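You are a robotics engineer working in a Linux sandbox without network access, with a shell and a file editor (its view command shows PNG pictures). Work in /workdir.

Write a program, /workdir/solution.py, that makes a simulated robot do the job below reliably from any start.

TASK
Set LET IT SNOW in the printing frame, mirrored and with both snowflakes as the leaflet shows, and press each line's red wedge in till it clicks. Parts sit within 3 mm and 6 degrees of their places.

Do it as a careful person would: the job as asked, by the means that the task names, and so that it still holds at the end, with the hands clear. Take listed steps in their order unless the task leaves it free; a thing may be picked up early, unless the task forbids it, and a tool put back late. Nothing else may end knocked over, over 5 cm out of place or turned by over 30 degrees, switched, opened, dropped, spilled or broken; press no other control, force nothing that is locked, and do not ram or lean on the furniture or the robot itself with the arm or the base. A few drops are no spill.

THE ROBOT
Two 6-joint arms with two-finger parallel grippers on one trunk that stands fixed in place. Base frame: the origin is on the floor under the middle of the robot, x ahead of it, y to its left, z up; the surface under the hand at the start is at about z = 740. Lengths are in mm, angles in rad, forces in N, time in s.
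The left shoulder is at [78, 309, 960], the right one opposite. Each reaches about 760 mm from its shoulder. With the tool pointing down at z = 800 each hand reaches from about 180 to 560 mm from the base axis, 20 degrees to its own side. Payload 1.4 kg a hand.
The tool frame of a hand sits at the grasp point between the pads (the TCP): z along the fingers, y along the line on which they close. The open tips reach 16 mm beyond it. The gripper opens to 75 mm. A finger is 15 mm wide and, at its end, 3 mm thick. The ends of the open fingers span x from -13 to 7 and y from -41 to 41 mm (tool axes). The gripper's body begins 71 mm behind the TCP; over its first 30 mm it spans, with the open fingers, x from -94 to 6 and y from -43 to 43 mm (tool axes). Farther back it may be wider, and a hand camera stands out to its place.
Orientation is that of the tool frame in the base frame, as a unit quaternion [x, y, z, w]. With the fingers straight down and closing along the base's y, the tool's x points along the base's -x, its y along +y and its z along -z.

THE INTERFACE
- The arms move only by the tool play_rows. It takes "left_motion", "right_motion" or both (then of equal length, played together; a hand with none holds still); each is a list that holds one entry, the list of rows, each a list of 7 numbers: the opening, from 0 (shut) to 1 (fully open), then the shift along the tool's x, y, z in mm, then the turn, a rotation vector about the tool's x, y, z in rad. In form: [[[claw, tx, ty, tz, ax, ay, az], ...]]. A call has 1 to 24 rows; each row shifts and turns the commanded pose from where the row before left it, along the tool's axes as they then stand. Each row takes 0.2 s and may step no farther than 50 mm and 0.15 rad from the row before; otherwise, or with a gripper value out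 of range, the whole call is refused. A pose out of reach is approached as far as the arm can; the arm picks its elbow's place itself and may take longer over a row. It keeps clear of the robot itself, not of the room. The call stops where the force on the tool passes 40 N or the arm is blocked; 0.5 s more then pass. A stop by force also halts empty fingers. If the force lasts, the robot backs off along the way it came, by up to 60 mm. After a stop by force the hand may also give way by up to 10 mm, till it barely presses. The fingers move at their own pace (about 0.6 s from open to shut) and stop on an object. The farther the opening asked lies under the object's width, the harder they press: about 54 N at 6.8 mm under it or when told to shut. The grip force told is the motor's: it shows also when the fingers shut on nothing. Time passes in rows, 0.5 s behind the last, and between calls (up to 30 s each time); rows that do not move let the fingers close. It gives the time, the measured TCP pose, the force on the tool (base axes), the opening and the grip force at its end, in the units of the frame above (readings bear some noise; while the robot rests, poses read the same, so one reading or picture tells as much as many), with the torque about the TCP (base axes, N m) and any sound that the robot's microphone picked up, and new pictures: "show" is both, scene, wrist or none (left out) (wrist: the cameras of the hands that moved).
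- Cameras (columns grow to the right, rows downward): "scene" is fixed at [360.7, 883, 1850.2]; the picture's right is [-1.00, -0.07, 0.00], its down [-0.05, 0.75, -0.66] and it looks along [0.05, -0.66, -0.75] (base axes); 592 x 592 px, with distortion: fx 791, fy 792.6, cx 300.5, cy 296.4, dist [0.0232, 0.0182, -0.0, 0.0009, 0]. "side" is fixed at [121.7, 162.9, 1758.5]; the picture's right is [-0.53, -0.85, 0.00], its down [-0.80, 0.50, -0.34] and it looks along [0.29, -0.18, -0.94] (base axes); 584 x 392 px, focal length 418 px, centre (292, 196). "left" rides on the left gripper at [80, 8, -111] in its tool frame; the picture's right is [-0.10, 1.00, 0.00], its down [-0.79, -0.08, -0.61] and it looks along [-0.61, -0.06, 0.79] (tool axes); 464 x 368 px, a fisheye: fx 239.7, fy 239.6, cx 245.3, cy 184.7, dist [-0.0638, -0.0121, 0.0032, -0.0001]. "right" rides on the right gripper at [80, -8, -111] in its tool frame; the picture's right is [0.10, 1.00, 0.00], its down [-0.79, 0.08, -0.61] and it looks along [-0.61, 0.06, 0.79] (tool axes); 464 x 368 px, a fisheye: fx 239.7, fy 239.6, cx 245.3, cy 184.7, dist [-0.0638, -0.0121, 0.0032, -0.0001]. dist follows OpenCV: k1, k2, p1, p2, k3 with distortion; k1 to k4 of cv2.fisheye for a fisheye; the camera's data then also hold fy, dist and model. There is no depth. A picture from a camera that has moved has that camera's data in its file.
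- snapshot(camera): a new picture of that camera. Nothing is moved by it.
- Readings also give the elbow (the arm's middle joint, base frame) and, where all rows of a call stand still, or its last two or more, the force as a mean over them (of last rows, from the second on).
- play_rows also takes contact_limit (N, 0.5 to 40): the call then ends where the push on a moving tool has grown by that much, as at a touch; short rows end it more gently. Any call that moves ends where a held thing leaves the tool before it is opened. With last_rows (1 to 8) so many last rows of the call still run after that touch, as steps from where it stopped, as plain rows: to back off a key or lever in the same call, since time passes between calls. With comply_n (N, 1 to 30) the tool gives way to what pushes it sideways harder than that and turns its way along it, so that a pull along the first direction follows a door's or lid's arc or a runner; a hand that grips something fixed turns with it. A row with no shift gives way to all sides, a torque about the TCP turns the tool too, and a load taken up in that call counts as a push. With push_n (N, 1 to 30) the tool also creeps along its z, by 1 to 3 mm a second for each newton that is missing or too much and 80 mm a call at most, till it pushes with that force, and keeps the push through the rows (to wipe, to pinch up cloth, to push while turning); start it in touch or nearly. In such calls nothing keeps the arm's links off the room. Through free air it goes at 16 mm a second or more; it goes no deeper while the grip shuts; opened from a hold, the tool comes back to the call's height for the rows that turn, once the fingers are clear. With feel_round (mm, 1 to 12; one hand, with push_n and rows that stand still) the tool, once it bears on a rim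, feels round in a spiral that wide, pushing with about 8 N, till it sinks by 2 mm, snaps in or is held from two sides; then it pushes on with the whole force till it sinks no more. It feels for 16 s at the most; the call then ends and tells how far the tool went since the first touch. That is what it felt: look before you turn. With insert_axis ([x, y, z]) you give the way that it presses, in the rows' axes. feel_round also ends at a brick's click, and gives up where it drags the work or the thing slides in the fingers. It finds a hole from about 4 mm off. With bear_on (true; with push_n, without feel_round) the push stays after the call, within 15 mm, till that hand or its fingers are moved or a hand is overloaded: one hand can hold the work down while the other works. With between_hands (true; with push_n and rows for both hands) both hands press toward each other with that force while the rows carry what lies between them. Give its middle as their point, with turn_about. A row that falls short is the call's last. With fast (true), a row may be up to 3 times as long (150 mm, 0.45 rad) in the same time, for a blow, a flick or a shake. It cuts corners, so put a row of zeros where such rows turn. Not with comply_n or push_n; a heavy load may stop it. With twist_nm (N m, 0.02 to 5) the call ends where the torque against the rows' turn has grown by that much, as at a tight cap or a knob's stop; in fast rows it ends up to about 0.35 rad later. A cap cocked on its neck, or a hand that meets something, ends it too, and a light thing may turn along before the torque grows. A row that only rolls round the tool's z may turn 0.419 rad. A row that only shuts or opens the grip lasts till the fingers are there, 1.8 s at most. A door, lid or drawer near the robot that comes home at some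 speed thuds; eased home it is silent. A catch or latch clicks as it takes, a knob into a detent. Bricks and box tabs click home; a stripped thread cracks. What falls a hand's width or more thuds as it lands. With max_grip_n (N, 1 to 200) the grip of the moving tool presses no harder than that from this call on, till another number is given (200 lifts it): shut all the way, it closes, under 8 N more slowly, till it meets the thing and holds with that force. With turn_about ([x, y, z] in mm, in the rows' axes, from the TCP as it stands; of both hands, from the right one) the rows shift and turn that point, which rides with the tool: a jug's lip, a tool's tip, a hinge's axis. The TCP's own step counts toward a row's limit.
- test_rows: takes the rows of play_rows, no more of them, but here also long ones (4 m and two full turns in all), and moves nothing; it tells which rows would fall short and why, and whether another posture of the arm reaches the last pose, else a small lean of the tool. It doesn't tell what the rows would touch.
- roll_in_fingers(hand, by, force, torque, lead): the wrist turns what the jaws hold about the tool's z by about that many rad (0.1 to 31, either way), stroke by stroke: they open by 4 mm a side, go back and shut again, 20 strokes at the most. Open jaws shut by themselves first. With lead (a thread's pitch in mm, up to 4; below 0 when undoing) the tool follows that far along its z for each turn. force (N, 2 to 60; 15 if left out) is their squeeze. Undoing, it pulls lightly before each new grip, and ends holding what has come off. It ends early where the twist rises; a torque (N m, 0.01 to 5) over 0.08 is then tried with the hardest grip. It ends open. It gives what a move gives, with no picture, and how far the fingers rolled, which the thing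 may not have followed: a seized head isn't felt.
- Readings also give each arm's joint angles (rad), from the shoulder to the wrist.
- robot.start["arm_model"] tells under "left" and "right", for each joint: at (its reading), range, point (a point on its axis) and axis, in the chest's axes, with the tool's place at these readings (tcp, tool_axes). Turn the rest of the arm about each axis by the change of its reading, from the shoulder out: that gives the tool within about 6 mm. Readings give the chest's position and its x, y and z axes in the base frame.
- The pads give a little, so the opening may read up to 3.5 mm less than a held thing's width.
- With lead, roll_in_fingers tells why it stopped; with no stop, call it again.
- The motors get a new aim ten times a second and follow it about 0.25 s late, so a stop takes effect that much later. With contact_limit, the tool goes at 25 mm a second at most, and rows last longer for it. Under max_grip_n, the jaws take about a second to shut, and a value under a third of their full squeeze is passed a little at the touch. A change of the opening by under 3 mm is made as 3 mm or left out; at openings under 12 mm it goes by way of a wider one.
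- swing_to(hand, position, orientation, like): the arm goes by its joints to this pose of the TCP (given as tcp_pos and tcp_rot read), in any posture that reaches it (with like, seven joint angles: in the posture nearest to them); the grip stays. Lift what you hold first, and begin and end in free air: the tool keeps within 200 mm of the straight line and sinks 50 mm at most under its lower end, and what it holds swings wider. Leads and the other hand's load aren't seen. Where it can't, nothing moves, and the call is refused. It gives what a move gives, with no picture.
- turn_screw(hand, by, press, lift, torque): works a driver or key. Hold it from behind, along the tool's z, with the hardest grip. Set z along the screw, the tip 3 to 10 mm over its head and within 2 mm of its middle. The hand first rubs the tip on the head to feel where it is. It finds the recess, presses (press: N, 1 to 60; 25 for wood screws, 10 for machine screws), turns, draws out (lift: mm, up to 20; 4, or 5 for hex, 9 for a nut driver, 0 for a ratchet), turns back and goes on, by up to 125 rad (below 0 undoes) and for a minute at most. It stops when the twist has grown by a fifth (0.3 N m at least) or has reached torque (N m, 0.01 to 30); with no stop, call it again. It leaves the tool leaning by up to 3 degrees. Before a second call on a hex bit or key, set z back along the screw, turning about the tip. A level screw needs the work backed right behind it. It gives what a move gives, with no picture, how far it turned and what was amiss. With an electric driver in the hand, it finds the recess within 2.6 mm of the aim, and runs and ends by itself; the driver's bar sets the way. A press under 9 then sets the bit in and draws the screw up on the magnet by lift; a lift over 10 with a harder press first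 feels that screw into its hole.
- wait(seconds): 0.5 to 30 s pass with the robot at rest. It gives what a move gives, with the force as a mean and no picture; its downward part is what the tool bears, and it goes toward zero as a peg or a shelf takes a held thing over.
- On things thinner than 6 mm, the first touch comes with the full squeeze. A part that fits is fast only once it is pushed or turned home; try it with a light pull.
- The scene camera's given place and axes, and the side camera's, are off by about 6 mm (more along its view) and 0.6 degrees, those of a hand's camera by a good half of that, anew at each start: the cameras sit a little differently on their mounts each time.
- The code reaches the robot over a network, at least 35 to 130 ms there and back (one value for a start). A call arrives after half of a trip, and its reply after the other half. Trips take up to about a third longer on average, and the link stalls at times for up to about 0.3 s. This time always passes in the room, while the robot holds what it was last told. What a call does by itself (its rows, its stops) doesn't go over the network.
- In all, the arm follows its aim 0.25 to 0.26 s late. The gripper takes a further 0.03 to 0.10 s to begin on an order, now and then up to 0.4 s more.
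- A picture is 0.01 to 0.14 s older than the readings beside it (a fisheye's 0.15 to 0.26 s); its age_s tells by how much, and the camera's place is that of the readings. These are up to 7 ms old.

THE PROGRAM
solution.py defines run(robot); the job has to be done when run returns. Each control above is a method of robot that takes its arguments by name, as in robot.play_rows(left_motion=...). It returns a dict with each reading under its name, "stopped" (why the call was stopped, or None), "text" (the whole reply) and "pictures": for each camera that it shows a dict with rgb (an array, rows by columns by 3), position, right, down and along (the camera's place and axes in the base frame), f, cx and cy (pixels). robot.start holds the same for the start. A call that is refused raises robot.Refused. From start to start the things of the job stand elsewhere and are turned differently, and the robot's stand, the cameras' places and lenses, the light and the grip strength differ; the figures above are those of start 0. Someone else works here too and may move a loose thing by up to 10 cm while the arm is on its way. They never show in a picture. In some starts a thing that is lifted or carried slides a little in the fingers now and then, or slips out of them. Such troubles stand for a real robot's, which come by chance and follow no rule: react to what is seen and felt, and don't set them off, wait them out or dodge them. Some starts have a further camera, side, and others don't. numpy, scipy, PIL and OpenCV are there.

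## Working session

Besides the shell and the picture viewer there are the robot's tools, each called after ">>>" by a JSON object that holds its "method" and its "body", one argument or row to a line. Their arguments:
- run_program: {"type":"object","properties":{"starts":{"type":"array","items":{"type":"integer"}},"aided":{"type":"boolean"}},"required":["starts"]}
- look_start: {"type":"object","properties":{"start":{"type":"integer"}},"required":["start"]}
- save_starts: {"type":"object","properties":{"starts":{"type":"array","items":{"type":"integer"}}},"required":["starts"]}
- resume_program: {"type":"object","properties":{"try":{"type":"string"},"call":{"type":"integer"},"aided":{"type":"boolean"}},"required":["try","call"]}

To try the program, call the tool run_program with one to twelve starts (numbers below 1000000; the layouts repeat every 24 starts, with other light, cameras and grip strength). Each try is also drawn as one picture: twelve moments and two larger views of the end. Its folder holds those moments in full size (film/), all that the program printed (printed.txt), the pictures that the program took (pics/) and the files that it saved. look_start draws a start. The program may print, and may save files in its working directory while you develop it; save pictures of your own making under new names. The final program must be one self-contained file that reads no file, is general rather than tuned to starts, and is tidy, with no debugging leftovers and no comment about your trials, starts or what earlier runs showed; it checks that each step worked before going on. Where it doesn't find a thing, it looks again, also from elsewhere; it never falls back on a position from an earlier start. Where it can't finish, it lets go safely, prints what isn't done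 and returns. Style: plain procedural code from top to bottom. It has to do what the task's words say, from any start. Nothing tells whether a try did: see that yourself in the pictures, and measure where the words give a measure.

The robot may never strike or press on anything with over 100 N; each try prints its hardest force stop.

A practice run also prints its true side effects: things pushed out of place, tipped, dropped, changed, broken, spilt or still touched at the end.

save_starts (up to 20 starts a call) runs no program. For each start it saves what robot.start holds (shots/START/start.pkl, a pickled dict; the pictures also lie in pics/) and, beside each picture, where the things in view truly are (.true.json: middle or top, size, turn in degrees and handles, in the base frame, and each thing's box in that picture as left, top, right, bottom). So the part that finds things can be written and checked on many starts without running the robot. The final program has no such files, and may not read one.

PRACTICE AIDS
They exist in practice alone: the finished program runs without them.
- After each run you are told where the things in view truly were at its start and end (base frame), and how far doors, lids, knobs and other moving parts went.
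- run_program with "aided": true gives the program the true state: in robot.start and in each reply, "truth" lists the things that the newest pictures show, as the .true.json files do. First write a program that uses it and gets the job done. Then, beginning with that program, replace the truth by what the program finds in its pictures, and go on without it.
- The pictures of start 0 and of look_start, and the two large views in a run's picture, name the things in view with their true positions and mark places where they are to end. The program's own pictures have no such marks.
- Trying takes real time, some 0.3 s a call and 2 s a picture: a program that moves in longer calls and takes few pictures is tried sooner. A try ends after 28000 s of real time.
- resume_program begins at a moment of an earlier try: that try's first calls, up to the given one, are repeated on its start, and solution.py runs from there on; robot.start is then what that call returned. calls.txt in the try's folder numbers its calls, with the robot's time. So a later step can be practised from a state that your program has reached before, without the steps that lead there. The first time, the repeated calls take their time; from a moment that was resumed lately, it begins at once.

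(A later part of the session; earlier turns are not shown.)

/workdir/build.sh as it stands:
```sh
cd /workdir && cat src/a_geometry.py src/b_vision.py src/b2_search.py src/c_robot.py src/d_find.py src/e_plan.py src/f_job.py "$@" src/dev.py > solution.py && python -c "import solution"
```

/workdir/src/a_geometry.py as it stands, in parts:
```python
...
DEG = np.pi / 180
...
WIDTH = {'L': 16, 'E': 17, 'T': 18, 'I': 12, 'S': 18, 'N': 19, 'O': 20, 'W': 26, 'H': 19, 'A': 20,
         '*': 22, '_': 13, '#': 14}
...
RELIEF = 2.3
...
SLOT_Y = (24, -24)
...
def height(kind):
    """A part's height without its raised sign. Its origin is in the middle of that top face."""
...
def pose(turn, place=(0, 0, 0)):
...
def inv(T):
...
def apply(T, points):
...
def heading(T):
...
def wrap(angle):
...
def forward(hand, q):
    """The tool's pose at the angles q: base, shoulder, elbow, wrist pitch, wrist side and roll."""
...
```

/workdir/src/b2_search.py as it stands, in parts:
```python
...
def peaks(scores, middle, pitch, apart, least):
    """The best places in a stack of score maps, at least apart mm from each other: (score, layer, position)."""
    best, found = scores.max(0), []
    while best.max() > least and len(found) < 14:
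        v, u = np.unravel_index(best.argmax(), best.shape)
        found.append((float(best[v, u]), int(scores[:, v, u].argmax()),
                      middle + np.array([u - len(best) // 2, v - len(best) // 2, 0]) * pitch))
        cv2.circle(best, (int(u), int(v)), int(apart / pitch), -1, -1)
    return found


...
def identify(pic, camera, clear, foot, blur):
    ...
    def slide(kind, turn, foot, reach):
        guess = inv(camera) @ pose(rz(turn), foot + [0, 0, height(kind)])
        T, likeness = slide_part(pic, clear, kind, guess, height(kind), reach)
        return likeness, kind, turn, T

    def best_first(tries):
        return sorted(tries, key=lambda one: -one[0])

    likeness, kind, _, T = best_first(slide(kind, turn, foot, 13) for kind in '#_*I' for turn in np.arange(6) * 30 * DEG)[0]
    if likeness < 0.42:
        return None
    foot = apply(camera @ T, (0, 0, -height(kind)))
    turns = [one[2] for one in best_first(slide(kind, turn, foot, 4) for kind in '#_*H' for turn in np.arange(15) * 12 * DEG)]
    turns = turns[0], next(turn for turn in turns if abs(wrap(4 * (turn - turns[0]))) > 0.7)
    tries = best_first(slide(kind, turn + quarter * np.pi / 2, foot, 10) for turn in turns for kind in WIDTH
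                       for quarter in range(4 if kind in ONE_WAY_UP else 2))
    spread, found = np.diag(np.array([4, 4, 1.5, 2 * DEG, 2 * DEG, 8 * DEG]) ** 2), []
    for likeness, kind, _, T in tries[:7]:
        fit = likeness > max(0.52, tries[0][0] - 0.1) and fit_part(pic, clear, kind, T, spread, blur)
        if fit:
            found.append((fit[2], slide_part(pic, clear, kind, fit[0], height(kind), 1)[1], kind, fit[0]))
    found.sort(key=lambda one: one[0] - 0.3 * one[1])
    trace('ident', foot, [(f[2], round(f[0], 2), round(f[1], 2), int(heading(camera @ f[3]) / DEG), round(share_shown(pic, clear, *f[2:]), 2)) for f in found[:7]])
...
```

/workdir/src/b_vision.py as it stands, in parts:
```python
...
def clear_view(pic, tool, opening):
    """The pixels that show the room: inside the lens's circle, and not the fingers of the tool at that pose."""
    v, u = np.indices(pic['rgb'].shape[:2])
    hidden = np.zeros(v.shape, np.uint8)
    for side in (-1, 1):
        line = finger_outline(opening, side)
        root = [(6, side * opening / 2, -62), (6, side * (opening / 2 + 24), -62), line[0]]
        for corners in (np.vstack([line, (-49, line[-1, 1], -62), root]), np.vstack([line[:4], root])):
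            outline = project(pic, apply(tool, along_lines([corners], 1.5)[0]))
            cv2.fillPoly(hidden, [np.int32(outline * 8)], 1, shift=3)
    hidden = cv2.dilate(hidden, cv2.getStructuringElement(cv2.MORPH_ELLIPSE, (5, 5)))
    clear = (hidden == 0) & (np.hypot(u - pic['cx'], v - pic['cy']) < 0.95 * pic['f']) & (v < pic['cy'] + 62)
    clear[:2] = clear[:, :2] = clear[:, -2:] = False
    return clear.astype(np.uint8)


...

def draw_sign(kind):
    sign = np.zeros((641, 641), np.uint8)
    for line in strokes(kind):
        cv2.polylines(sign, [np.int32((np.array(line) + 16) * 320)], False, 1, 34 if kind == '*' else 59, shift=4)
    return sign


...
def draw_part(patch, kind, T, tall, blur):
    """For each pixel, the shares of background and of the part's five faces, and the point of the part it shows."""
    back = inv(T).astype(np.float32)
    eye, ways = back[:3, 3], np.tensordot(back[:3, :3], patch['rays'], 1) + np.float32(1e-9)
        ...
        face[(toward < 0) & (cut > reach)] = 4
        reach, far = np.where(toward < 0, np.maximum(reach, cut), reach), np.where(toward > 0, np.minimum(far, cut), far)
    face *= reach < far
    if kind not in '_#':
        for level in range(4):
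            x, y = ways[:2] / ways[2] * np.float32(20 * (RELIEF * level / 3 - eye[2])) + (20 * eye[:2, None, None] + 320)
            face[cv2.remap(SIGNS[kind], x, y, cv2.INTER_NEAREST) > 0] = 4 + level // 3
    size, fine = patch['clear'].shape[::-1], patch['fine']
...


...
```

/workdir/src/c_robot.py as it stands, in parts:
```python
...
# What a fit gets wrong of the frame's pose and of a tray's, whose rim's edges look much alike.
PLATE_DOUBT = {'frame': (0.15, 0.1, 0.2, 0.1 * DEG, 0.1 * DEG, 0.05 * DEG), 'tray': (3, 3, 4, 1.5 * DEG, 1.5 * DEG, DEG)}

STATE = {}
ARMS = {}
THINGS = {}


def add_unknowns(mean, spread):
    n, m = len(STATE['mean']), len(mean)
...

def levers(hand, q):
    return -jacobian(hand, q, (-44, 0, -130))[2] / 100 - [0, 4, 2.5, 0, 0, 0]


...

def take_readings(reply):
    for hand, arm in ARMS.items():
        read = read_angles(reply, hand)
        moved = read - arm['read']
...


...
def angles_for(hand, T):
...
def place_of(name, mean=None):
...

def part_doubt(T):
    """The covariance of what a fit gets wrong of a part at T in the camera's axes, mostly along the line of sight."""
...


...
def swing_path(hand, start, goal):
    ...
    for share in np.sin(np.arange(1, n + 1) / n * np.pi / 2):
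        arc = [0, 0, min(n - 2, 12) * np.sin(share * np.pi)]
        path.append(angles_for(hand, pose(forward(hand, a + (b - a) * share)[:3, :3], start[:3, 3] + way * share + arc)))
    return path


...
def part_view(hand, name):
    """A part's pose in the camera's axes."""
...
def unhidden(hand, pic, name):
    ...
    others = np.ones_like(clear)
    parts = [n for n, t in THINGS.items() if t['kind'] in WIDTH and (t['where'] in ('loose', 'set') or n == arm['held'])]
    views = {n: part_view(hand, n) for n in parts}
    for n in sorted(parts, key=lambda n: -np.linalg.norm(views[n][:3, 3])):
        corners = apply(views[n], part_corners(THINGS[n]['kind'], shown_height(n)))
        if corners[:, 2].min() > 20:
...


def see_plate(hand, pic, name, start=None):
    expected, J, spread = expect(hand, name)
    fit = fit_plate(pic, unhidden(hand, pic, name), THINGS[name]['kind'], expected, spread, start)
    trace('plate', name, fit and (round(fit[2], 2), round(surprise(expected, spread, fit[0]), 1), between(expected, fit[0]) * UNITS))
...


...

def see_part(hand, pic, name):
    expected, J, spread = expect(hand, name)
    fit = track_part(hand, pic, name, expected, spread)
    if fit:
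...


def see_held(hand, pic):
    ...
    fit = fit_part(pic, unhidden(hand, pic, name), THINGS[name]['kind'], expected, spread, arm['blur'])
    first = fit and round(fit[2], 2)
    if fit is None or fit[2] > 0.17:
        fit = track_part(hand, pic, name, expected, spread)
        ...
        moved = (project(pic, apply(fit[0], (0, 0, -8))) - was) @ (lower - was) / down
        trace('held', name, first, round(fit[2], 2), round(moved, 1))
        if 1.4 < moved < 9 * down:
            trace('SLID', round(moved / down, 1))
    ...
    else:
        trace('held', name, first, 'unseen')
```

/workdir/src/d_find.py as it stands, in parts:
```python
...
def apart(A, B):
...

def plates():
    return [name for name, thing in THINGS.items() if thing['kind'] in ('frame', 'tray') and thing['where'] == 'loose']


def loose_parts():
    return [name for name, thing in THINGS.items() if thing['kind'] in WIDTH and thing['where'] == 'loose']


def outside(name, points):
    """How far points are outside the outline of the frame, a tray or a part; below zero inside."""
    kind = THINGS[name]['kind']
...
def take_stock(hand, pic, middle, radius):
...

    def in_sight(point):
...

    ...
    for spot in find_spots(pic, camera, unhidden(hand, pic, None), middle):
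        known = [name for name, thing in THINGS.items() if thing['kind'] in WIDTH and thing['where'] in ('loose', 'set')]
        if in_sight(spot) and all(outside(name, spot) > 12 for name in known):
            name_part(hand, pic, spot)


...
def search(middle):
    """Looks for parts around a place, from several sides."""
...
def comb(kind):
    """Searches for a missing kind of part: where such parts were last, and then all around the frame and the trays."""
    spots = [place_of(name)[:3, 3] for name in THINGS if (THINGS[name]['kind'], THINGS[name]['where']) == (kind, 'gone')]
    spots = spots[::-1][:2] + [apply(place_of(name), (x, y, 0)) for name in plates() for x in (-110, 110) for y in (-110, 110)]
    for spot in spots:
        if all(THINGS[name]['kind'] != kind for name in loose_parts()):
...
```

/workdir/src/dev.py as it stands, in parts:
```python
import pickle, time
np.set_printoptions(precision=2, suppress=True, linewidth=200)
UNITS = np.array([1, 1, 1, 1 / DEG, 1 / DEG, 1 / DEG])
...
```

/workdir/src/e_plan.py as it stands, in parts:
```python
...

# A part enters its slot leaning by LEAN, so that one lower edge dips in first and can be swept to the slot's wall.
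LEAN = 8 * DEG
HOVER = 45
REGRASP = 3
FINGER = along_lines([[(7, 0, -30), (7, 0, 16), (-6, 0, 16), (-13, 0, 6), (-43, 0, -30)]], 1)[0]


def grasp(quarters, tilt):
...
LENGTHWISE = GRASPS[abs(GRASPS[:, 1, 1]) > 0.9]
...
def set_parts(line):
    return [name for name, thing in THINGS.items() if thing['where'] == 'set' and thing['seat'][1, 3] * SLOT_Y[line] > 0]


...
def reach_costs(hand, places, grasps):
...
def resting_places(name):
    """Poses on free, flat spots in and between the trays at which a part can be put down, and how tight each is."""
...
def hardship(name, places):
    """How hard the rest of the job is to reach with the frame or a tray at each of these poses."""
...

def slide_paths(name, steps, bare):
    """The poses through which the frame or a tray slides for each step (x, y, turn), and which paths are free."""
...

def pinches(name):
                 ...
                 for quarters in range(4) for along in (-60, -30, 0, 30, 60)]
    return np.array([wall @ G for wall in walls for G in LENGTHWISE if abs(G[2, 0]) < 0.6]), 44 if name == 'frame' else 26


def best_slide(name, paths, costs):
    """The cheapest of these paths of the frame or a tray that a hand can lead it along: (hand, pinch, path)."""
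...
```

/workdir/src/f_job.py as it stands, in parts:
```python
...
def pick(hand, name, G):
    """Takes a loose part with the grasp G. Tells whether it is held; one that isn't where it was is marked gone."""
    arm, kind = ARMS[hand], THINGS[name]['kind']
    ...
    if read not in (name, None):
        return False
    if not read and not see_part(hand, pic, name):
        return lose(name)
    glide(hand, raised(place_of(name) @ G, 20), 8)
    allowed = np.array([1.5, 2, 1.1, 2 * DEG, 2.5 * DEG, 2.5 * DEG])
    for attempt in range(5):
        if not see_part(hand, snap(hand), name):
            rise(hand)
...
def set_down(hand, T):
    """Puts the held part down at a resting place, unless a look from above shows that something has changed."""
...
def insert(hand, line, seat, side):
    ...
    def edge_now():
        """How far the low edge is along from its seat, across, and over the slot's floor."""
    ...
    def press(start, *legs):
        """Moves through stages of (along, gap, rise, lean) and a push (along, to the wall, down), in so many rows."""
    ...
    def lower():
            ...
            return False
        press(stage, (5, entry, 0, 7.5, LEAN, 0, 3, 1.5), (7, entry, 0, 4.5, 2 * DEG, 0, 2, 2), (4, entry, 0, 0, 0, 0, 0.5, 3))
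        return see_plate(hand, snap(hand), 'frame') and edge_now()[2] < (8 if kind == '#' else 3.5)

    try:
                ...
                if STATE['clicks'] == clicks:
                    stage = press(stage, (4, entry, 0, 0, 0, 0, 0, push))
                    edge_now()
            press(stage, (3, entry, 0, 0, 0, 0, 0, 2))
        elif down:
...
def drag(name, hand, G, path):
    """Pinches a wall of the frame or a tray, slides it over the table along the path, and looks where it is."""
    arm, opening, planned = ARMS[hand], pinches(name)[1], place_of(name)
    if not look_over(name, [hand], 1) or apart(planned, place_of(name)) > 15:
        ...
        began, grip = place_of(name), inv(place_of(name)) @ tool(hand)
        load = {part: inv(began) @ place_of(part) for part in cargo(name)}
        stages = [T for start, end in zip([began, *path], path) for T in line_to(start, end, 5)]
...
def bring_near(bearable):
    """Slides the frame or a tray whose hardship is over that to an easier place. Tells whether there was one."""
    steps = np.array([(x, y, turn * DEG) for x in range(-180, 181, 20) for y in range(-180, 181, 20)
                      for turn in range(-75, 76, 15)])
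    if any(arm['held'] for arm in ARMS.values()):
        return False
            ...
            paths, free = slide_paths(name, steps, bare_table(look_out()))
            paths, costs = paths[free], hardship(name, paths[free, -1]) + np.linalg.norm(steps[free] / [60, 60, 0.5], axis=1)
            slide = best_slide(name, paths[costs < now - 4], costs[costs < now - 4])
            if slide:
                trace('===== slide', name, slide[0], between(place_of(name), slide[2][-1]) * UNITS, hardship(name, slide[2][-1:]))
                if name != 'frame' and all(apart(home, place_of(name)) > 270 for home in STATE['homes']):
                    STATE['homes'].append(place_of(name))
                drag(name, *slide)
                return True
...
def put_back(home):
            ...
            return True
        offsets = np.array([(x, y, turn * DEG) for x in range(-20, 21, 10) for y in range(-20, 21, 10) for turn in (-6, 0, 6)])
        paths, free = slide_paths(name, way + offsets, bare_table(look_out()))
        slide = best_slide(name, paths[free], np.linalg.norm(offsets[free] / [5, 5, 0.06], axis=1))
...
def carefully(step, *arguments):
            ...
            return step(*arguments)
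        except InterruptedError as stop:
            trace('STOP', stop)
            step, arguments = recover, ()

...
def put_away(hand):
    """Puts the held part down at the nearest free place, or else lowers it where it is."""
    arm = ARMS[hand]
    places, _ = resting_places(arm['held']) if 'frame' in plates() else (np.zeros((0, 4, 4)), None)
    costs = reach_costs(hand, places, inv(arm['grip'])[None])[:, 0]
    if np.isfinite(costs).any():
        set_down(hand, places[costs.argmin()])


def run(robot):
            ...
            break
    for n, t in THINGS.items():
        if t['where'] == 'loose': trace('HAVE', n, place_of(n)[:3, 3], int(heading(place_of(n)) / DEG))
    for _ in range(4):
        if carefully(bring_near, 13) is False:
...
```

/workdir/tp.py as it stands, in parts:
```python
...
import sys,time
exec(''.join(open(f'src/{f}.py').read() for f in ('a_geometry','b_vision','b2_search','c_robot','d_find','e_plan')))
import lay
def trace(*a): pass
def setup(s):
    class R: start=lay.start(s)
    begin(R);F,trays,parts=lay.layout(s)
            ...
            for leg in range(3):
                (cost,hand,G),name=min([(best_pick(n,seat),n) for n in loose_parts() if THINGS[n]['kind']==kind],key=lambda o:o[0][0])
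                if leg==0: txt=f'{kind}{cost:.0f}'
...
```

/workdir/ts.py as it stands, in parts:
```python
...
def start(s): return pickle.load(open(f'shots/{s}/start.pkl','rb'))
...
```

```bash
cd /workdir && awk -F'[][]' '$2>=505 && $2<=545' runs/013_start2/trace.txt | grep -v "find\|plate" | cut -c1-190 | head -40; echo; awk -F'[][]' '$2>=498 && $2<=535' runs/017_start25/trace.txt | grep -v "find\|plate" | cut -c1-190 | head -40; grep -B3 -A1 SLID runs/018_start25/trace.txt runs/019_start5[47]/trace.txt runs/019_start62/trace.txt runs/020_start{70,85}/trace.txt | grep "SLID\|held" | cut -c1-120
```

```text
[507] part #12 0.67 (0.16, (1.6), ([ 0.16, -0.  ,  0.81, -0.29,  5.8 ,  0.25]))
[507] edge [-0.93  4.13 16.05] [7.78 0.06 0.13] F [-1.12  0.33 -0.5 ]
[508] edge [0.27 3.86 8.41] [ 7.79 -0.17  0.24] F [-2.26 -0.2   3.3 ]
[510] edge [ 0.26 -0.09  1.39] [ 0.11 -0.11  0.33] F [-2.42 -0.08  5.3 ]
[511] edge [0.54 0.76 0.29] [ 0.26 -0.19  0.27] F [-2.15  0.96  9.4 ]
[512] REPLY None ['heard: snap']
[512] edge [-0.94  1.15 -1.77] [0.32 0.05 0.25] F [-0.93  0.93 12.8 ]
[513] edge [-0.53  1.37 -2.91] [ 0.36 -0.02  0.35] F [ 0.41  0.56 19.7 ]
[514] edge [-0.05  1.11 -3.84] [ 0.43 -0.15  0.41] F [-1.43 -0.93 24.6 ]
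[515] REPLY stopped in row 5 (left hand): the arm was blocked; the commanded pose is now the measured one []
[515] STOP stopped in row 5 (left hand): the arm was blocked; the commanded pose is now the measured one
[517] --- deliver 0.2 -1 [417.52   6.73 773.75]
[530] REPLY stopped in row 10 (left hand): the held thing left the tool; the commanded pose is now the measured one ['heard: thud']
[530] STOP stopped in row 10 (left hand): the held thing left the tool; the commanded pose is now the measured one
[535] part L42 0.26 None
[535] ident [147.75  78.9  740.  ] [('N', 0.05, 0.54, 0, (0.94)), ('H', 0.05, 0.54, 0, (0.95)), ('E', 0.05, 0.53, 0, (0.95))]
[535] ident [291.75 168.9  757.  ] []
[535] ident [339.75   6.9  757.  ] []
[535] ident [205.75  94.9  740.  ] [('L', 0.11, 0.59, -152, (1.0)), ('_', 0.07, 0.42, 17, (1.0))]
[535] ident [321.75 116.9  757.  ] []
[535] ident [339.75  56.9  757.  ] []
[535] ident [207.75 -61.1  740.  ] []
[535] ident [149.75  28.9  740.  ] [('E', 0.07, 0.54, -174, (1.0)), ('L', 0.07, 0.53, -173, (1.0)), ('E', 0.08, 0.52, 103, (1.0))]
[538] ident [211.75 166.9  740.  ] []
[538] ident [305.75 168.9  757.  ] []
[538] ident [269.75 162.9  757.  ] []
[538] ident [351.75   8.9  757.  ] []
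[538] ident [293.75   6.9  757.  ] []
[538] ident [325.75 118.9  757.  ] []
[538] ident [295.75 212.9  744.  ] []
[538] ident [339.75  62.9  757.  ] []
[538] ident [205.75 104.9  740.  ] []
[541] ident [233.75 172.9  740.  ] [('I', 0.03, 0.75, 178, (1.0)), ('E', 0.03, 0.73, 177, (1.0)), ('I', 0.04, 0.7, -1, (1.0))]
[541] part I43 0.66 (0.03, (52.1), ([-8.8 ,  4.85, 30.71, -2.76,  6.04,  0.44]))
[541] ident [323.75   0.9  757.  ] []
[541] ident [321.75 112.9  757.  ] []
[541] ident [253.75 -11.1  757.  ] []
[541] ident [331.75  80.9  757.  ] []
[541] ident [313.75 142.9  757.  ] []
[541] ident [349.75  16.9  757.  ] []

[499] ident [ 423.18 -160.56  743.41] [('_', 0.02, 0.69, 179, (1.0)), ('_', 0.02, 0.69, 179, (1.0)), ('_', 0.02, 0.69, 89, (1.0)), ('_', 0.03, 0.69, 88, (1.0)), ('H', 0.02, 0.64, 179, (1.0))
[499] part _22 0.69 (0.02, (1.6), ([ 0.89, -0.66,  2.71,  1.05,  1.37, -0.04]))
[501] part _22 0.53 (0.03, (1.5), ([-0.24, -1.1 ,  0.07,  0.51,  0.31,  0.14]))
[501] pick off [  2.79   1.04 -19.46   0.14  -0.47   0.51]
[506] part _22 0.53 (0.03, (34.2), ([-5.48, -0.69,  4.93,  0.12, -5.83,  0.23]))
[506] pick off [ 4.63  0.39  4.95  0.16 -0.19  0.05]
[511] part _22 0.62 (0.02, (9.6), ([-0.33,  0.87,  1.59, -0.19, -3.9 ,  0.53]))
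[511] pick off [ 0.77 -0.51  0.29 -0.16  0.77  0.26]
[512] width 22.8 [-0.84  0.    0.25 -0.   -0.77  0.  ]
[513] REPLY stopped in row 3 (right hand): the held thing left the tool; the commanded pose is now the measured one []
[513] STOP stopped in row 3 (right hand): the held thing left the tool; the commanded pose is now the measured one
[518] part O13 0.8 (0.03, (1.3), ([ 0.28,  2.95,  3.6 ,  0.08,  0.55, -0.23]))
[518] ident [ 418.45 -165.66  743.53] [('_', 0.03, 0.62, 179, (1.0)), ('_', 0.03, 0.62, 0, (1.0))]
[518] ident [ 548.36 -120.48  744.82] []
[518] ident [374.46 -30.99 726.45] []
[518] ident [ 425.41 -110.46  750.58] []
[518] ident [372.85 -62.47 735.89] []
[521] part O13 0.81 (0.04, (1.9), ([-0.52,  1.6 ,  3.93, -0.39, -0.59,  0.03]))
[521] ident [ 360.17 -238.48  738.74] []
[521] ident [ 418.71 -166.66  743.69] [('_', 0.03, 0.69, 179, (1.0)), ('_', 0.03, 0.69, 0, (1.0))]
[521] part _23 0.68 (0.03, (0.3), ([-0.24, -0.54,  0.55, -1.13,  0.16,  0.18]))
[521] ident [ 461.05 -110.19  749.86] [('N', 0.07, 0.52, 82, (1.0)), ('N', 0.07, 0.52, 82, (1.0)), ('I', 0.1, 0.54, 83, (1.0)), ('I', 0.11, 0.54, 83, (1.0)), ('E', 0.11, 0.54, -13, (1.0)), (
[521] ident [ 420.03 -112.02  752.02] [('N', 0.05, 0.57, 82, (1.0)), ('N', 0.06, 0.56, 84, (1.0)), ('E', 0.07, 0.59, 172, (1.0)), ('H', 0.06, 0.56, 84, (1.0)), ('I', 0.07, 0.57, 85, (1.0)), 
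[521] ident [ 362.41 -165.96  735.66] []
[521] ident [513.59 -70.06 763.67] []
[521] ident [ 557.49 -116.05  747.78] [('I', 0.06, 0.62, 172, (0.23)), ('L', 0.07, 0.61, -2, (0.15)), ('E', 0.08, 0.6, 0, (0.15)), ('S', 0.1, 0.66, -155, (0.37)), ('L', 0.08, 0.59, 0, (0.15)
[521] ident [ 361.82 -196.41  738.04] []
[521] ident [459.13  -8.72 769.5 ] []
[524] part O13 0.79 (0.04, (1.3), ([ 1.23,  4.68,  4.19,  0.72, -0.12, -0.11]))
[524] part _23 0.69 (0.02, (4.2), ([ 0.34, -0.87,  2.02, -0.22,  0.82,  0.03]))
[524] ident [372.95 -42.88 741.97] []
[524] ident [373.4  -19.89 738.4 ] []
[524] ident [372.36 -91.52 738.63] [('_', 0.05, 0.58, 0, (1.0))]
runs/018_start25/trace.txt-[430] held W7 0.03 0.03 2.3
runs/018_start25/trace.txt:[430] SLID 1.6
runs/019_start54/trace.txt-[68] held L7 0.03 0.03 2.0
runs/019_start54/trace.txt:[68] SLID 2.4
runs/019_start57/trace.txt-[366] held N12 0.03 0.03 2.2
runs/019_start57/trace.txt:[366] SLID 2.7
runs/019_start62/trace.txt-[374] held N4 0.03 0.03 1.9
runs/019_start62/trace.txt:[374] SLID 2.1
runs/020_start70/trace.txt-[123] held E9 0.02 0.02 2.0
runs/020_start70/trace.txt:[123] SLID 1.5
runs/020_start85/trace.txt-[322] held #17 0.04 0.04 1.6
runs/020_start85/trace.txt:[322] SLID 1.9
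```

```bash
cd /workdir && cp -r src src_old2 && python - <<'E'
def sub(f,a,b,n=1):
    f='src/'+f+'.py';s=open(f).read();assert s.count(a)==1,(f,a,s.count(a));open(f,'w').write(s.replace(a,b,n))
sub('b_vision','''        reach, far = np.where(toward < 0, np.maximum(reach, cut), reach), np.where(toward > 0, np.minimum(far, cut), far)
''','''        reach = np.where(toward < 0, np.maximum(reach, cut), reach)
        far = np.where(toward > 0, np.minimum(far, cut), far)
''')
sub('b_vision','''            x, y = ways[:2] / ways[2] * np.float32(20 * (RELIEF * level / 3 - eye[2])) + (20 * eye[:2, None, None] + 320)
''','''            drop = np.float32(20 * (RELIEF * level / 3 - eye[2]))
            x, y = ways[:2] / ways[2] * drop + (20 * eye[:2, None, None] + 320)
''')
sub('b_vision','''def draw_sign(kind):
''','''def draw_sign(kind):
    """A block's sign as a picture of 20 pixels to the mm."""
''')
sub('b2_search','''    likeness, kind, _, T = best_first(slide(kind, turn, foot, 13) for kind in '#_*I' for turn in np.arange(6) * 30 * DEG)[0]
    if likeness < 0.42:
        return None
    foot = apply(camera @ T, (0, 0, -height(kind)))
    turns = [one[2] for one in best_first(slide(kind, turn, foot, 4) for kind in '#_*H' for turn in np.arange(15) * 12 * DEG)]
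    turns = turns[0], next(turn for turn in turns if abs(wrap(4 * (turn - turns[0]))) > 0.7)
''','''    tries = best_first(slide(kind, turn, foot, 13) for kind in '#_*I' for turn in np.arange(6) * 30 * DEG)
    likeness, kind, _, T = tries[0]
    if likeness < 0.42:
        return None
    foot = apply(camera @ T, (0, 0, -height(kind)))
    tries = best_first(slide(kind, turn, foot, 4) for kind in '#_*H' for turn in np.arange(15) * 12 * DEG)
    turns = tries[0][2], next(turn for _, _, turn, _ in tries if abs(wrap(4 * (turn - tries[0][2]))) > 0.7)
''')
sub('c_robot','''PLATE_DOUBT = {'frame': (0.15, 0.1, 0.2, 0.1 * DEG, 0.1 * DEG, 0.05 * DEG), 'tray': (3, 3, 4, 1.5 * DEG, 1.5 * DEG, DEG)}

STATE = {}
ARMS = {}
THINGS = {}
''','''PLATE_DOUBT = {'frame': (0.15, 0.1, 0.2, 0.1 * DEG, 0.1 * DEG, 0.05 * DEG),
               'tray': (3, 3, 4, 1.5 * DEG, 1.5 * DEG, DEG)}

# STATE holds the filter's mean and covariance. A thing's 'where' is 'loose', 'held', 'set' or 'gone'.
STATE = {}
ARMS = {}
THINGS = {}
''')
sub('c_robot','''        arc = [0, 0, min(n - 2, 12) * np.sin(share * np.pi)]
        path.append(angles_for(hand, pose(forward(hand, a + (b - a) * share)[:3, :3], start[:3, 3] + way * share + arc)))
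''','''        place = start[:3, 3] + way * share + [0, 0, min(n - 2, 12) * np.sin(share * np.pi)]
        path.append(angles_for(hand, pose(forward(hand, a + (b - a) * share)[:3, :3], place)))
''')
sub('c_robot','''    parts = [n for n, t in THINGS.items() if t['kind'] in WIDTH and (t['where'] in ('loose', 'set') or n == arm['held'])]
    views = {n: part_view(hand, n) for n in parts}
    for n in sorted(parts, key=lambda n: -np.linalg.norm(views[n][:3, 3])):
''','''    views = {n: part_view(hand, n) for n in parts('loose', 'set') + [arm['held']] if n}
    for n in sorted(views, key=lambda n: -np.linalg.norm(views[n][:3, 3])):
''')
sub('c_robot','''def part_doubt(T):''','''def plates():
    """The frame and the trays, as far as they are found."""
    return [name for name, thing in THINGS.items() if thing['kind'] not in WIDTH and thing['where'] == 'loose']


def parts(*wheres):
    return [name for name, thing in THINGS.items() if thing['kind'] in WIDTH and thing['where'] in wheres]


def part_doubt(T):''')
sub('c_robot','''def levers(hand, q):
''','''def levers(hand, q):
    """How strongly the arm's weight turns each joint."""
''')
sub('c_robot','''def take_readings(reply):
''','''def take_readings(reply):
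    """Enters the arms' readings. The more an arm has moved, the less is known of how its angles have wandered."""
''')
sub('c_robot','''    first = fit and round(fit[2], 2)
''','')
sub('c_robot','''        trace('held', name, first, round(fit[2], 2), round(moved, 1))
''','''        trace('held', name, round(fit[2], 2), round(moved, 1))
''')
sub('c_robot','''    else:
        trace('held', name, first, 'unseen')''','''    trace('held unseen', name) if not (fit and fit[2] < 0.1) else None''')
sub('c_robot','''def see_plate(hand, pic, name, start=None):
''','''def see_plate(hand, pic, name, start=None):
    """Fits the frame or a tray near where it is expected, and learns from that. Tells whether it is there."""
''')
sub('c_robot','''def see_part(hand, pic, name):
''','''def see_part(hand, pic, name):
    """Fits a loose part near where it is expected, and learns from that. Tells whether it is there."""
''')
sub('d_find','''def plates():
    return [name for name, thing in THINGS.items() if thing['kind'] in ('frame', 'tray') and thing['where'] == 'loose']


def loose_parts():
    return [name for name, thing in THINGS.items() if thing['kind'] in WIDTH and thing['where'] == 'loose']


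''','')
sub('d_find','''        known = [name for name, thing in THINGS.items() if thing['kind'] in WIDTH and thing['where'] in ('loose', 'set')]
        if in_sight(spot) and all(outside(name, spot) > 12 for name in known):
''','''        if in_sight(spot) and all(outside(name, spot) > 12 for name in parts('loose', 'set')):
''')
sub('d_find','''    spots = [place_of(name)[:3, 3] for name in THINGS if (THINGS[name]['kind'], THINGS[name]['where']) == (kind, 'gone')]
    spots = spots[::-1][:2] + [apply(place_of(name), (x, y, 0)) for name in plates() for x in (-110, 110) for y in (-110, 110)]
''','''    spots = [place_of(name)[:3, 3] for name in parts('gone') if THINGS[name]['kind'] == kind][::-1][:2]
    spots += [apply(place_of(name), (x, y, 0)) for name in plates() for x in (-110, 110) for y in (-110, 110)]
''')
sub('e_plan','''    return [name for name, thing in THINGS.items() if thing['where'] == 'set' and thing['seat'][1, 3] * SLOT_Y[line] > 0]
''','''    return [name for name in parts('set') if THINGS[name]['seat'][1, 3] * SLOT_Y[line] > 0]
''')
sub('e_plan','''    return np.array([wall @ G for wall in walls for G in LENGTHWISE if abs(G[2, 0]) < 0.6]), 44 if name == 'frame' else 26
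''','''    grasps = np.array([wall @ G for wall in walls for G in LENGTHWISE if abs(G[2, 0]) < 0.6])
    return grasps, 44 if name == 'frame' else 26
''')
sub('e_plan','''# A part enters its slot leaning by LEAN, so that one lower edge dips in first and can be swept to the slot's wall.
LEAN = 8 * DEG
HOVER = 45
REGRASP = 3
FINGER''','''# A part enters its slot leaning by LEAN, so that one lower edge dips in first and can be swept to the slot's wall.
LEAN = 8 * DEG
# The height from which a hand comes down, and the cost of putting a part down to take it anew.
HOVER = 45
REGRASP = 3
# A finger's outline, seen from the side.
FINGER''')
sub('f_job','''    """Takes a loose part with the grasp G. Tells whether it is held; one that isn't where it was is marked gone."""''',
'''    """Takes a loose part with the grasp G. Tells whether it is held; one that isn't where it was is searched for."""''')
sub('f_job','''                return False
            edge_now()
''','''                return False
            trace(edge_now())
''')
sub('f_job','''0, 0, 0, 0, 0, push))
                    edge_now()
''','''0, 0, 0, 0, 0, push))
                    trace(edge_now())
''')
sub('f_job','''        press(stage, (5, entry, 0, 7.5, LEAN, 0, 3, 1.5), (7, entry, 0, 4.5, 2 * DEG, 0, 2, 2), (4, entry, 0, 0, 0, 0, 0.5, 3))
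''','''        press(stage, (5, entry, 0, 7.5, LEAN, 0, 3, 1.5), (7, entry, 0, 4.5, 2 * DEG, 0, 2, 2),
              (4, entry, 0, 0, 0, 0, 0.5, 3))
''')
sub('f_job','''            paths, costs = paths[free], hardship(name, paths[free, -1]) + np.linalg.norm(steps[free] / [60, 60, 0.5], axis=1)
            slide = best_slide(name, paths[costs < now - 4], costs[costs < now - 4])
''','''            costs = hardship(name, paths[free, -1]) + np.linalg.norm(steps[free] / [60, 60, 0.5], axis=1)
            slide = best_slide(name, paths[free][costs < now - 4], costs[costs < now - 4])
''')
sub('f_job','''                if name != 'frame' and all(apart(home, place_of(name)) > 270 for home in STATE['homes']):
                    STATE['homes'].append(place_of(name))
''','')
sub('f_job','''        load = {part''','''        if name != 'frame' and all(apart(home, began) > 270 for home in STATE['homes']):
            STATE['homes'].append(began)
        load = {part''')
sub('f_job','''    """Pinches a wall of the frame or a tray, slides it over the table along the path, and looks where it is."""''',
'''    """Pinches a wall of the frame or a tray, slides it over the table along the path, and looks where it is.
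    The pose that a tray first came from is kept as its home."""''')
sub('f_job','''        offsets = np.array([(x, y, turn * DEG) for x in range(-20, 21, 10) for y in range(-20, 21, 10) for turn in (-6, 0, 6)])
''','''        offsets = slide_steps(20, 10, (-6, 0, 6))
''')
sub('f_job','''    steps = np.array([(x, y, turn * DEG) for x in range(-180, 181, 20) for y in range(-180, 181, 20)
                      for turn in range(-75, 76, 15)])
''','''    steps = slide_steps(180, 20, range(-75, 76, 15))
''')
sub('e_plan','''def slide_paths(name''','''def slide_steps(reach, pitch, degrees):
    shifts = range(-reach, reach + 1, pitch)
    return np.array([(x, y, turn * DEG) for x in shifts for y in shifts for turn in degrees])


def slide_paths(name''')
sub('f_job','''    for attempt in range(5):
        trays''','''    for _ in range(5):
        trays''')
sub('f_job','''        except InterruptedError as stop:
            trace('STOP', stop)
''','''        except (InterruptedError, STATE['robot'].Refused):
            trace('STOP', sys.exc_info()[1])
''')
sub('f_job','''    """Puts the held part down at the nearest free place, or else lowers it where it is."""
    arm = ARMS[hand]
    places, _ = resting_places(arm['held']) if 'frame' in plates() else (np.zeros((0, 4, 4)), None)
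    costs = reach_costs(hand, places, inv(arm['grip'])[None])[:, 0]
    if np.isfinite(costs).any():
        set_down(hand, places[costs.argmin()])
''','''    """Puts the held part down at the free place that is easiest to reach, or else where it was taken."""
    arm = ARMS[hand]
    places = resting_places(arm['held'])[0] if 'frame' in plates() else np.zeros((0, 4, 4))
    costs = reach_costs(hand, places, inv(arm['grip'])[None])[:, 0]
    set_down(hand, places[costs.argmin()] if np.isfinite(costs).any() else place_of(arm['held']))
''')
sub('f_job','''    for n, t in THINGS.items():
        if t['where'] == 'loose': trace('HAVE', n, place_of(n)[:3, 3], int(heading(place_of(n)) / DEG))
''','''    trace(''.join(f"\\nHAVE {n} {place_of(n)[:3, 3]} {int(heading(place_of(n)) / DEG)}" for n in plates() + parts('loose')))
''')
sub('dev','import pickle, time','import pickle, time, sys')
sub('dev',"def trace(*a):\n","def trace(*a):\n    if len(a) == 1 and not isinstance(a[0], str): return\n")
import re,glob
for f in ('d_find','e_plan','f_job'):
    s=open(f'src/{f}.py').read();open(f'src/{f}.py','w').write(s.replace('loose_parts()',"parts('loose')"))
E
grep -n "parts\b *=" src/*.py; sed -i "s/loose_parts()/parts('loose')/g" tp.py
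cat > final.sh <<'E'
cd /workdir && cat src/{a_geometry,b_vision,b2_search,c_robot,d_find,e_plan,f_job}.py | grep -v '^ *trace(' > final.py && python -c "import final" && ! grep -n "trace\|UNITS" final.py && awk 'length>120 {print NR": "$0}' final.py && wc -l final.py
E
bash final.sh; bash build.sh
cat > lint.py <<'E'
import ast,sys,builtins,symtable
src=open('final.py').read();tree=ast.parse(src)
top=symtable.symtable(src,'f','exec');G={s.get_name() for s in top.get_symbols() if s.is_assigned() or s.is_imported() or s.is_namespace()}
used=set()
def walk(t,path):
    for s in t.get_symbols():
        n=s.get_name()
        if s.is_global() and s.is_referenced():
            used.add(n)
            if n not in G and not hasattr(builtins,n): print('undefined',path,n)
        if t is not top and s.is_local() and n in G: print('shadows',path,n)
    for c in t.get_children(): walk(c,path+'/'+c.get_name())
walk(top,'')
print('unused globals',G-used)
for f in [n for n in tree.body if isinstance(n,ast.FunctionDef)]:
    st={n.id for n in ast.walk(f) if isinstance(n,ast.Name) and isinstance(n.ctx,ast.Store)}|{a.arg for n in ast.walk(f) if isinstance(n,ast.arguments) for a in n.args}
    ld={n.id for n in ast.walk(f) if isinstance(n,ast.Name) and isinstance(n.ctx,ast.Load)}
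    if st-ld-{'_'}: print('unused',f.name,st-ld-{'_'})
E
python lint.py
```

```text
1969 final.py
shadows /height kind
shadows /shift x
shadows /shift y
shadows /shift z
shadows /raised z
shadows /inverse x
shadows /inverse y
shadows /inverse z
shadows /project x
shadows /project y
shadows /project z
shadows /finger_outline side
shadows /finger_outline y
shadows /fit_mount rise
shadows /fit_mount miss
shadows /clear_view tool
shadows /clear_view side
shadows /rectangle y
shadows /rectangle z
shadows /hollows kind
shadows /hollows y
shadows /plate_edges kind
shadows /plate_edges x
shadows /plate_edges y
shadows /plate_edges z
shadows /cast_plate kind
shadows /cast_plate x
shadows /cast_plate y
shadows /cast_plate z
shadows /match_edges kind
shadows /fit_plate kind
shadows /strokes kind
shadows /strokes x
shadows /strokes y
shadows /draw_sign kind
shadows /part_corners kind
shadows /part_corners x
shadows /part_corners y
shadows /part_corners z
shadows /draw_part kind
shadows /draw_part side
shadows /draw_part x
shadows /draw_part y
shadows /likeness_map kind
shadows /slide_part kind
shadows /fit_part kind
shadows /fit_part miss
shadows /peaks apart
shadows /table_map z
shadows /find_plates kind
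shadows /find_plates y
shadows /find_plates x
shadows /find_plates outside
shadows /share_shown kind
shadows /turned_alike kind
shadows /identify kind
shadows /identify/slide kind
shadows /identify/genexpr kind
shadows /identify/genexpr kind
shadows /identify/genexpr kind
shadows /angles x
shadows /readings_for play
shadows /readings_for x
shadows /note kind
shadows /place_of x
shadows /place_of y
shadows /expect kind
shadows /track_part kind
shadows /levelled z
shadows /outside kind
shadows /find_plate kind
shadows /name_part kind
shadows /look_at tilt
shadows /likely_plates kind
shadows /survey kind
shadows /comb kind
shadows /comb x
shadows /comb y
shadows /grasp quarters
shadows /grasp tilt
shadows /opening_for kind
shadows /seat_of x
shadows /seat_of/genexpr kind
shadows /low_edge side
shadows /slot_pose side
shadows /slot_pose rise
shadows /overhang kind
shadows /seat_costs kind
shadows /seat_costs side
shadows /resting_places kind
shadows /resting_places x
shadows /resting_places y
shadows /crowding side
shadows /best_pick kind
shadows /hardship x
shadows /hardship y
shadows /slide_steps x
shadows /slide_steps y
shadows /pinches x
shadows /pinches y
shadows /pinches quarters
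shadows /pick kind
shadows /set_down kind
shadows /insert side
shadows /insert kind
shadows /fetch kind
shadows /deliver side
shadows /set_part kind
unused globals {'draw_sign', 'run', 'grasp'}
```

```bash
cd /workdir && python - <<'E'
import re
def ren(f,fn,a,b):
    f='src/'+f+'.py';s=open(f).read();m=re.search(r'^def '+fn+r'\(.*?(?=^\S|\Z)',s[s.index('def '+fn+'('):],re.S|re.M)
    i=s.index('def '+fn+'(');j=s.find('\n\n\n',i);j=len(s) if j<0 else j
    body=s[i:j];out=[]
    for l in body.split('\n'):
        out.append(l if l.strip().startswith('"""') else re.sub(r'\b'+a+r'\b(?![(\'])',b,l))
    open(f,'w').write(s[:i]+'\n'.join(out)+s[j:])
ren('b_vision','fit_mount','rise','climb');ren('b_vision','fit_mount','miss','off');ren('b_vision','clear_view','tool','T')
ren('b_vision','fit_part','miss','rest');ren('b2_search','peaks','apart','spacing');ren('b2_search','find_plates','outside','beyond')
ren('c_robot','readings_for','play','slack');ren('e_plan','slot_pose','rise','lift')
E
sed -i 's/at least apart mm from each other/at least spacing mm from each other/' src/b2_search.py
sed -i 's/and not the fingers of the tool at that pose/and not the fingers of the tool at T/' src/b_vision.py
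bash final.sh; bash build.sh; python lint.py | grep -v " [xyz]$\| kind$\| side$"; diff <(cat src_old2/b_vision.py) src/b_vision.py | grep '^>' | head -40; timeout 300 python td.py 13 22
```

```text
1969 final.py
shadows /look_at tilt
shadows /grasp quarters
shadows /grasp tilt
shadows /pinches quarters
unused globals {'grasp', 'run', 'draw_sign'}
>             climb = gaussian_filter1d(grey, 3, axis=1, order=1)
>             rough = (climb / (grey + 20))[:, 20:-20].argmax(1) + 20
>             k = np.clip((climb * (abs(offsets - offsets[rough, None]) < 1.3)).argmax(1), 16, len(offsets) - 17)
>             a, b, c = climb[row, k - 1], climb[row, k], climb[row, k + 1]
>         J, off, weight = np.vstack(slopes), np.concatenate(misses), np.concatenate(weights)
>             w = weight / (1 + ((off - J @ step) / scale) ** 2) * 3 / np.sqrt(len(shots))
>             step = np.linalg.solve(J.T @ (J * w[:, None]) + np.diag(prior), J.T @ (w * off) - prior * error)
> def clear_view(pic, T, opening):
>     """The pixels that show the room: inside the lens's circle, and not the fingers of the tool at T."""
>             outline = project(pic, apply(T, along_lines([corners], 1.5)[0]))
>     """A block's sign as a picture of 20 pixels to the mm."""
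>         reach = np.where(toward < 0, np.maximum(reach, cut), reach)
>         far = np.where(toward > 0, np.minimum(far, cut), far)
>             drop = np.float32(20 * (RELIEF * level / 3 - eye[2]))
>             x, y = ways[:2] / ways[2] * drop + (20 * eye[:2, None, None] + 320)
>             rest = seen - basis @ colours
>             error = (rest * rest).sum(1) * trust
>         step = np.linalg.solve(info + prior, J.T @ (w * rest.ravel()) - prior @ between(guess, T))
13: hardship tray 1 84.7; ===== slide tray 1 right [-42.4  67.8   0.    0.    0.  -45. ] [2.]; tilt 19; hardship tray 2 20.9; ===== slide tray 2 right [-3.  28.1  0.   0.   0.   0. ] [0.2]; tilt 0; 6s
22: hardship frame 134.9; ===== slide frame left [-170.1  -16.2    0.     0.     0.     0. ] [0.9]; tilt 34; 2s
```

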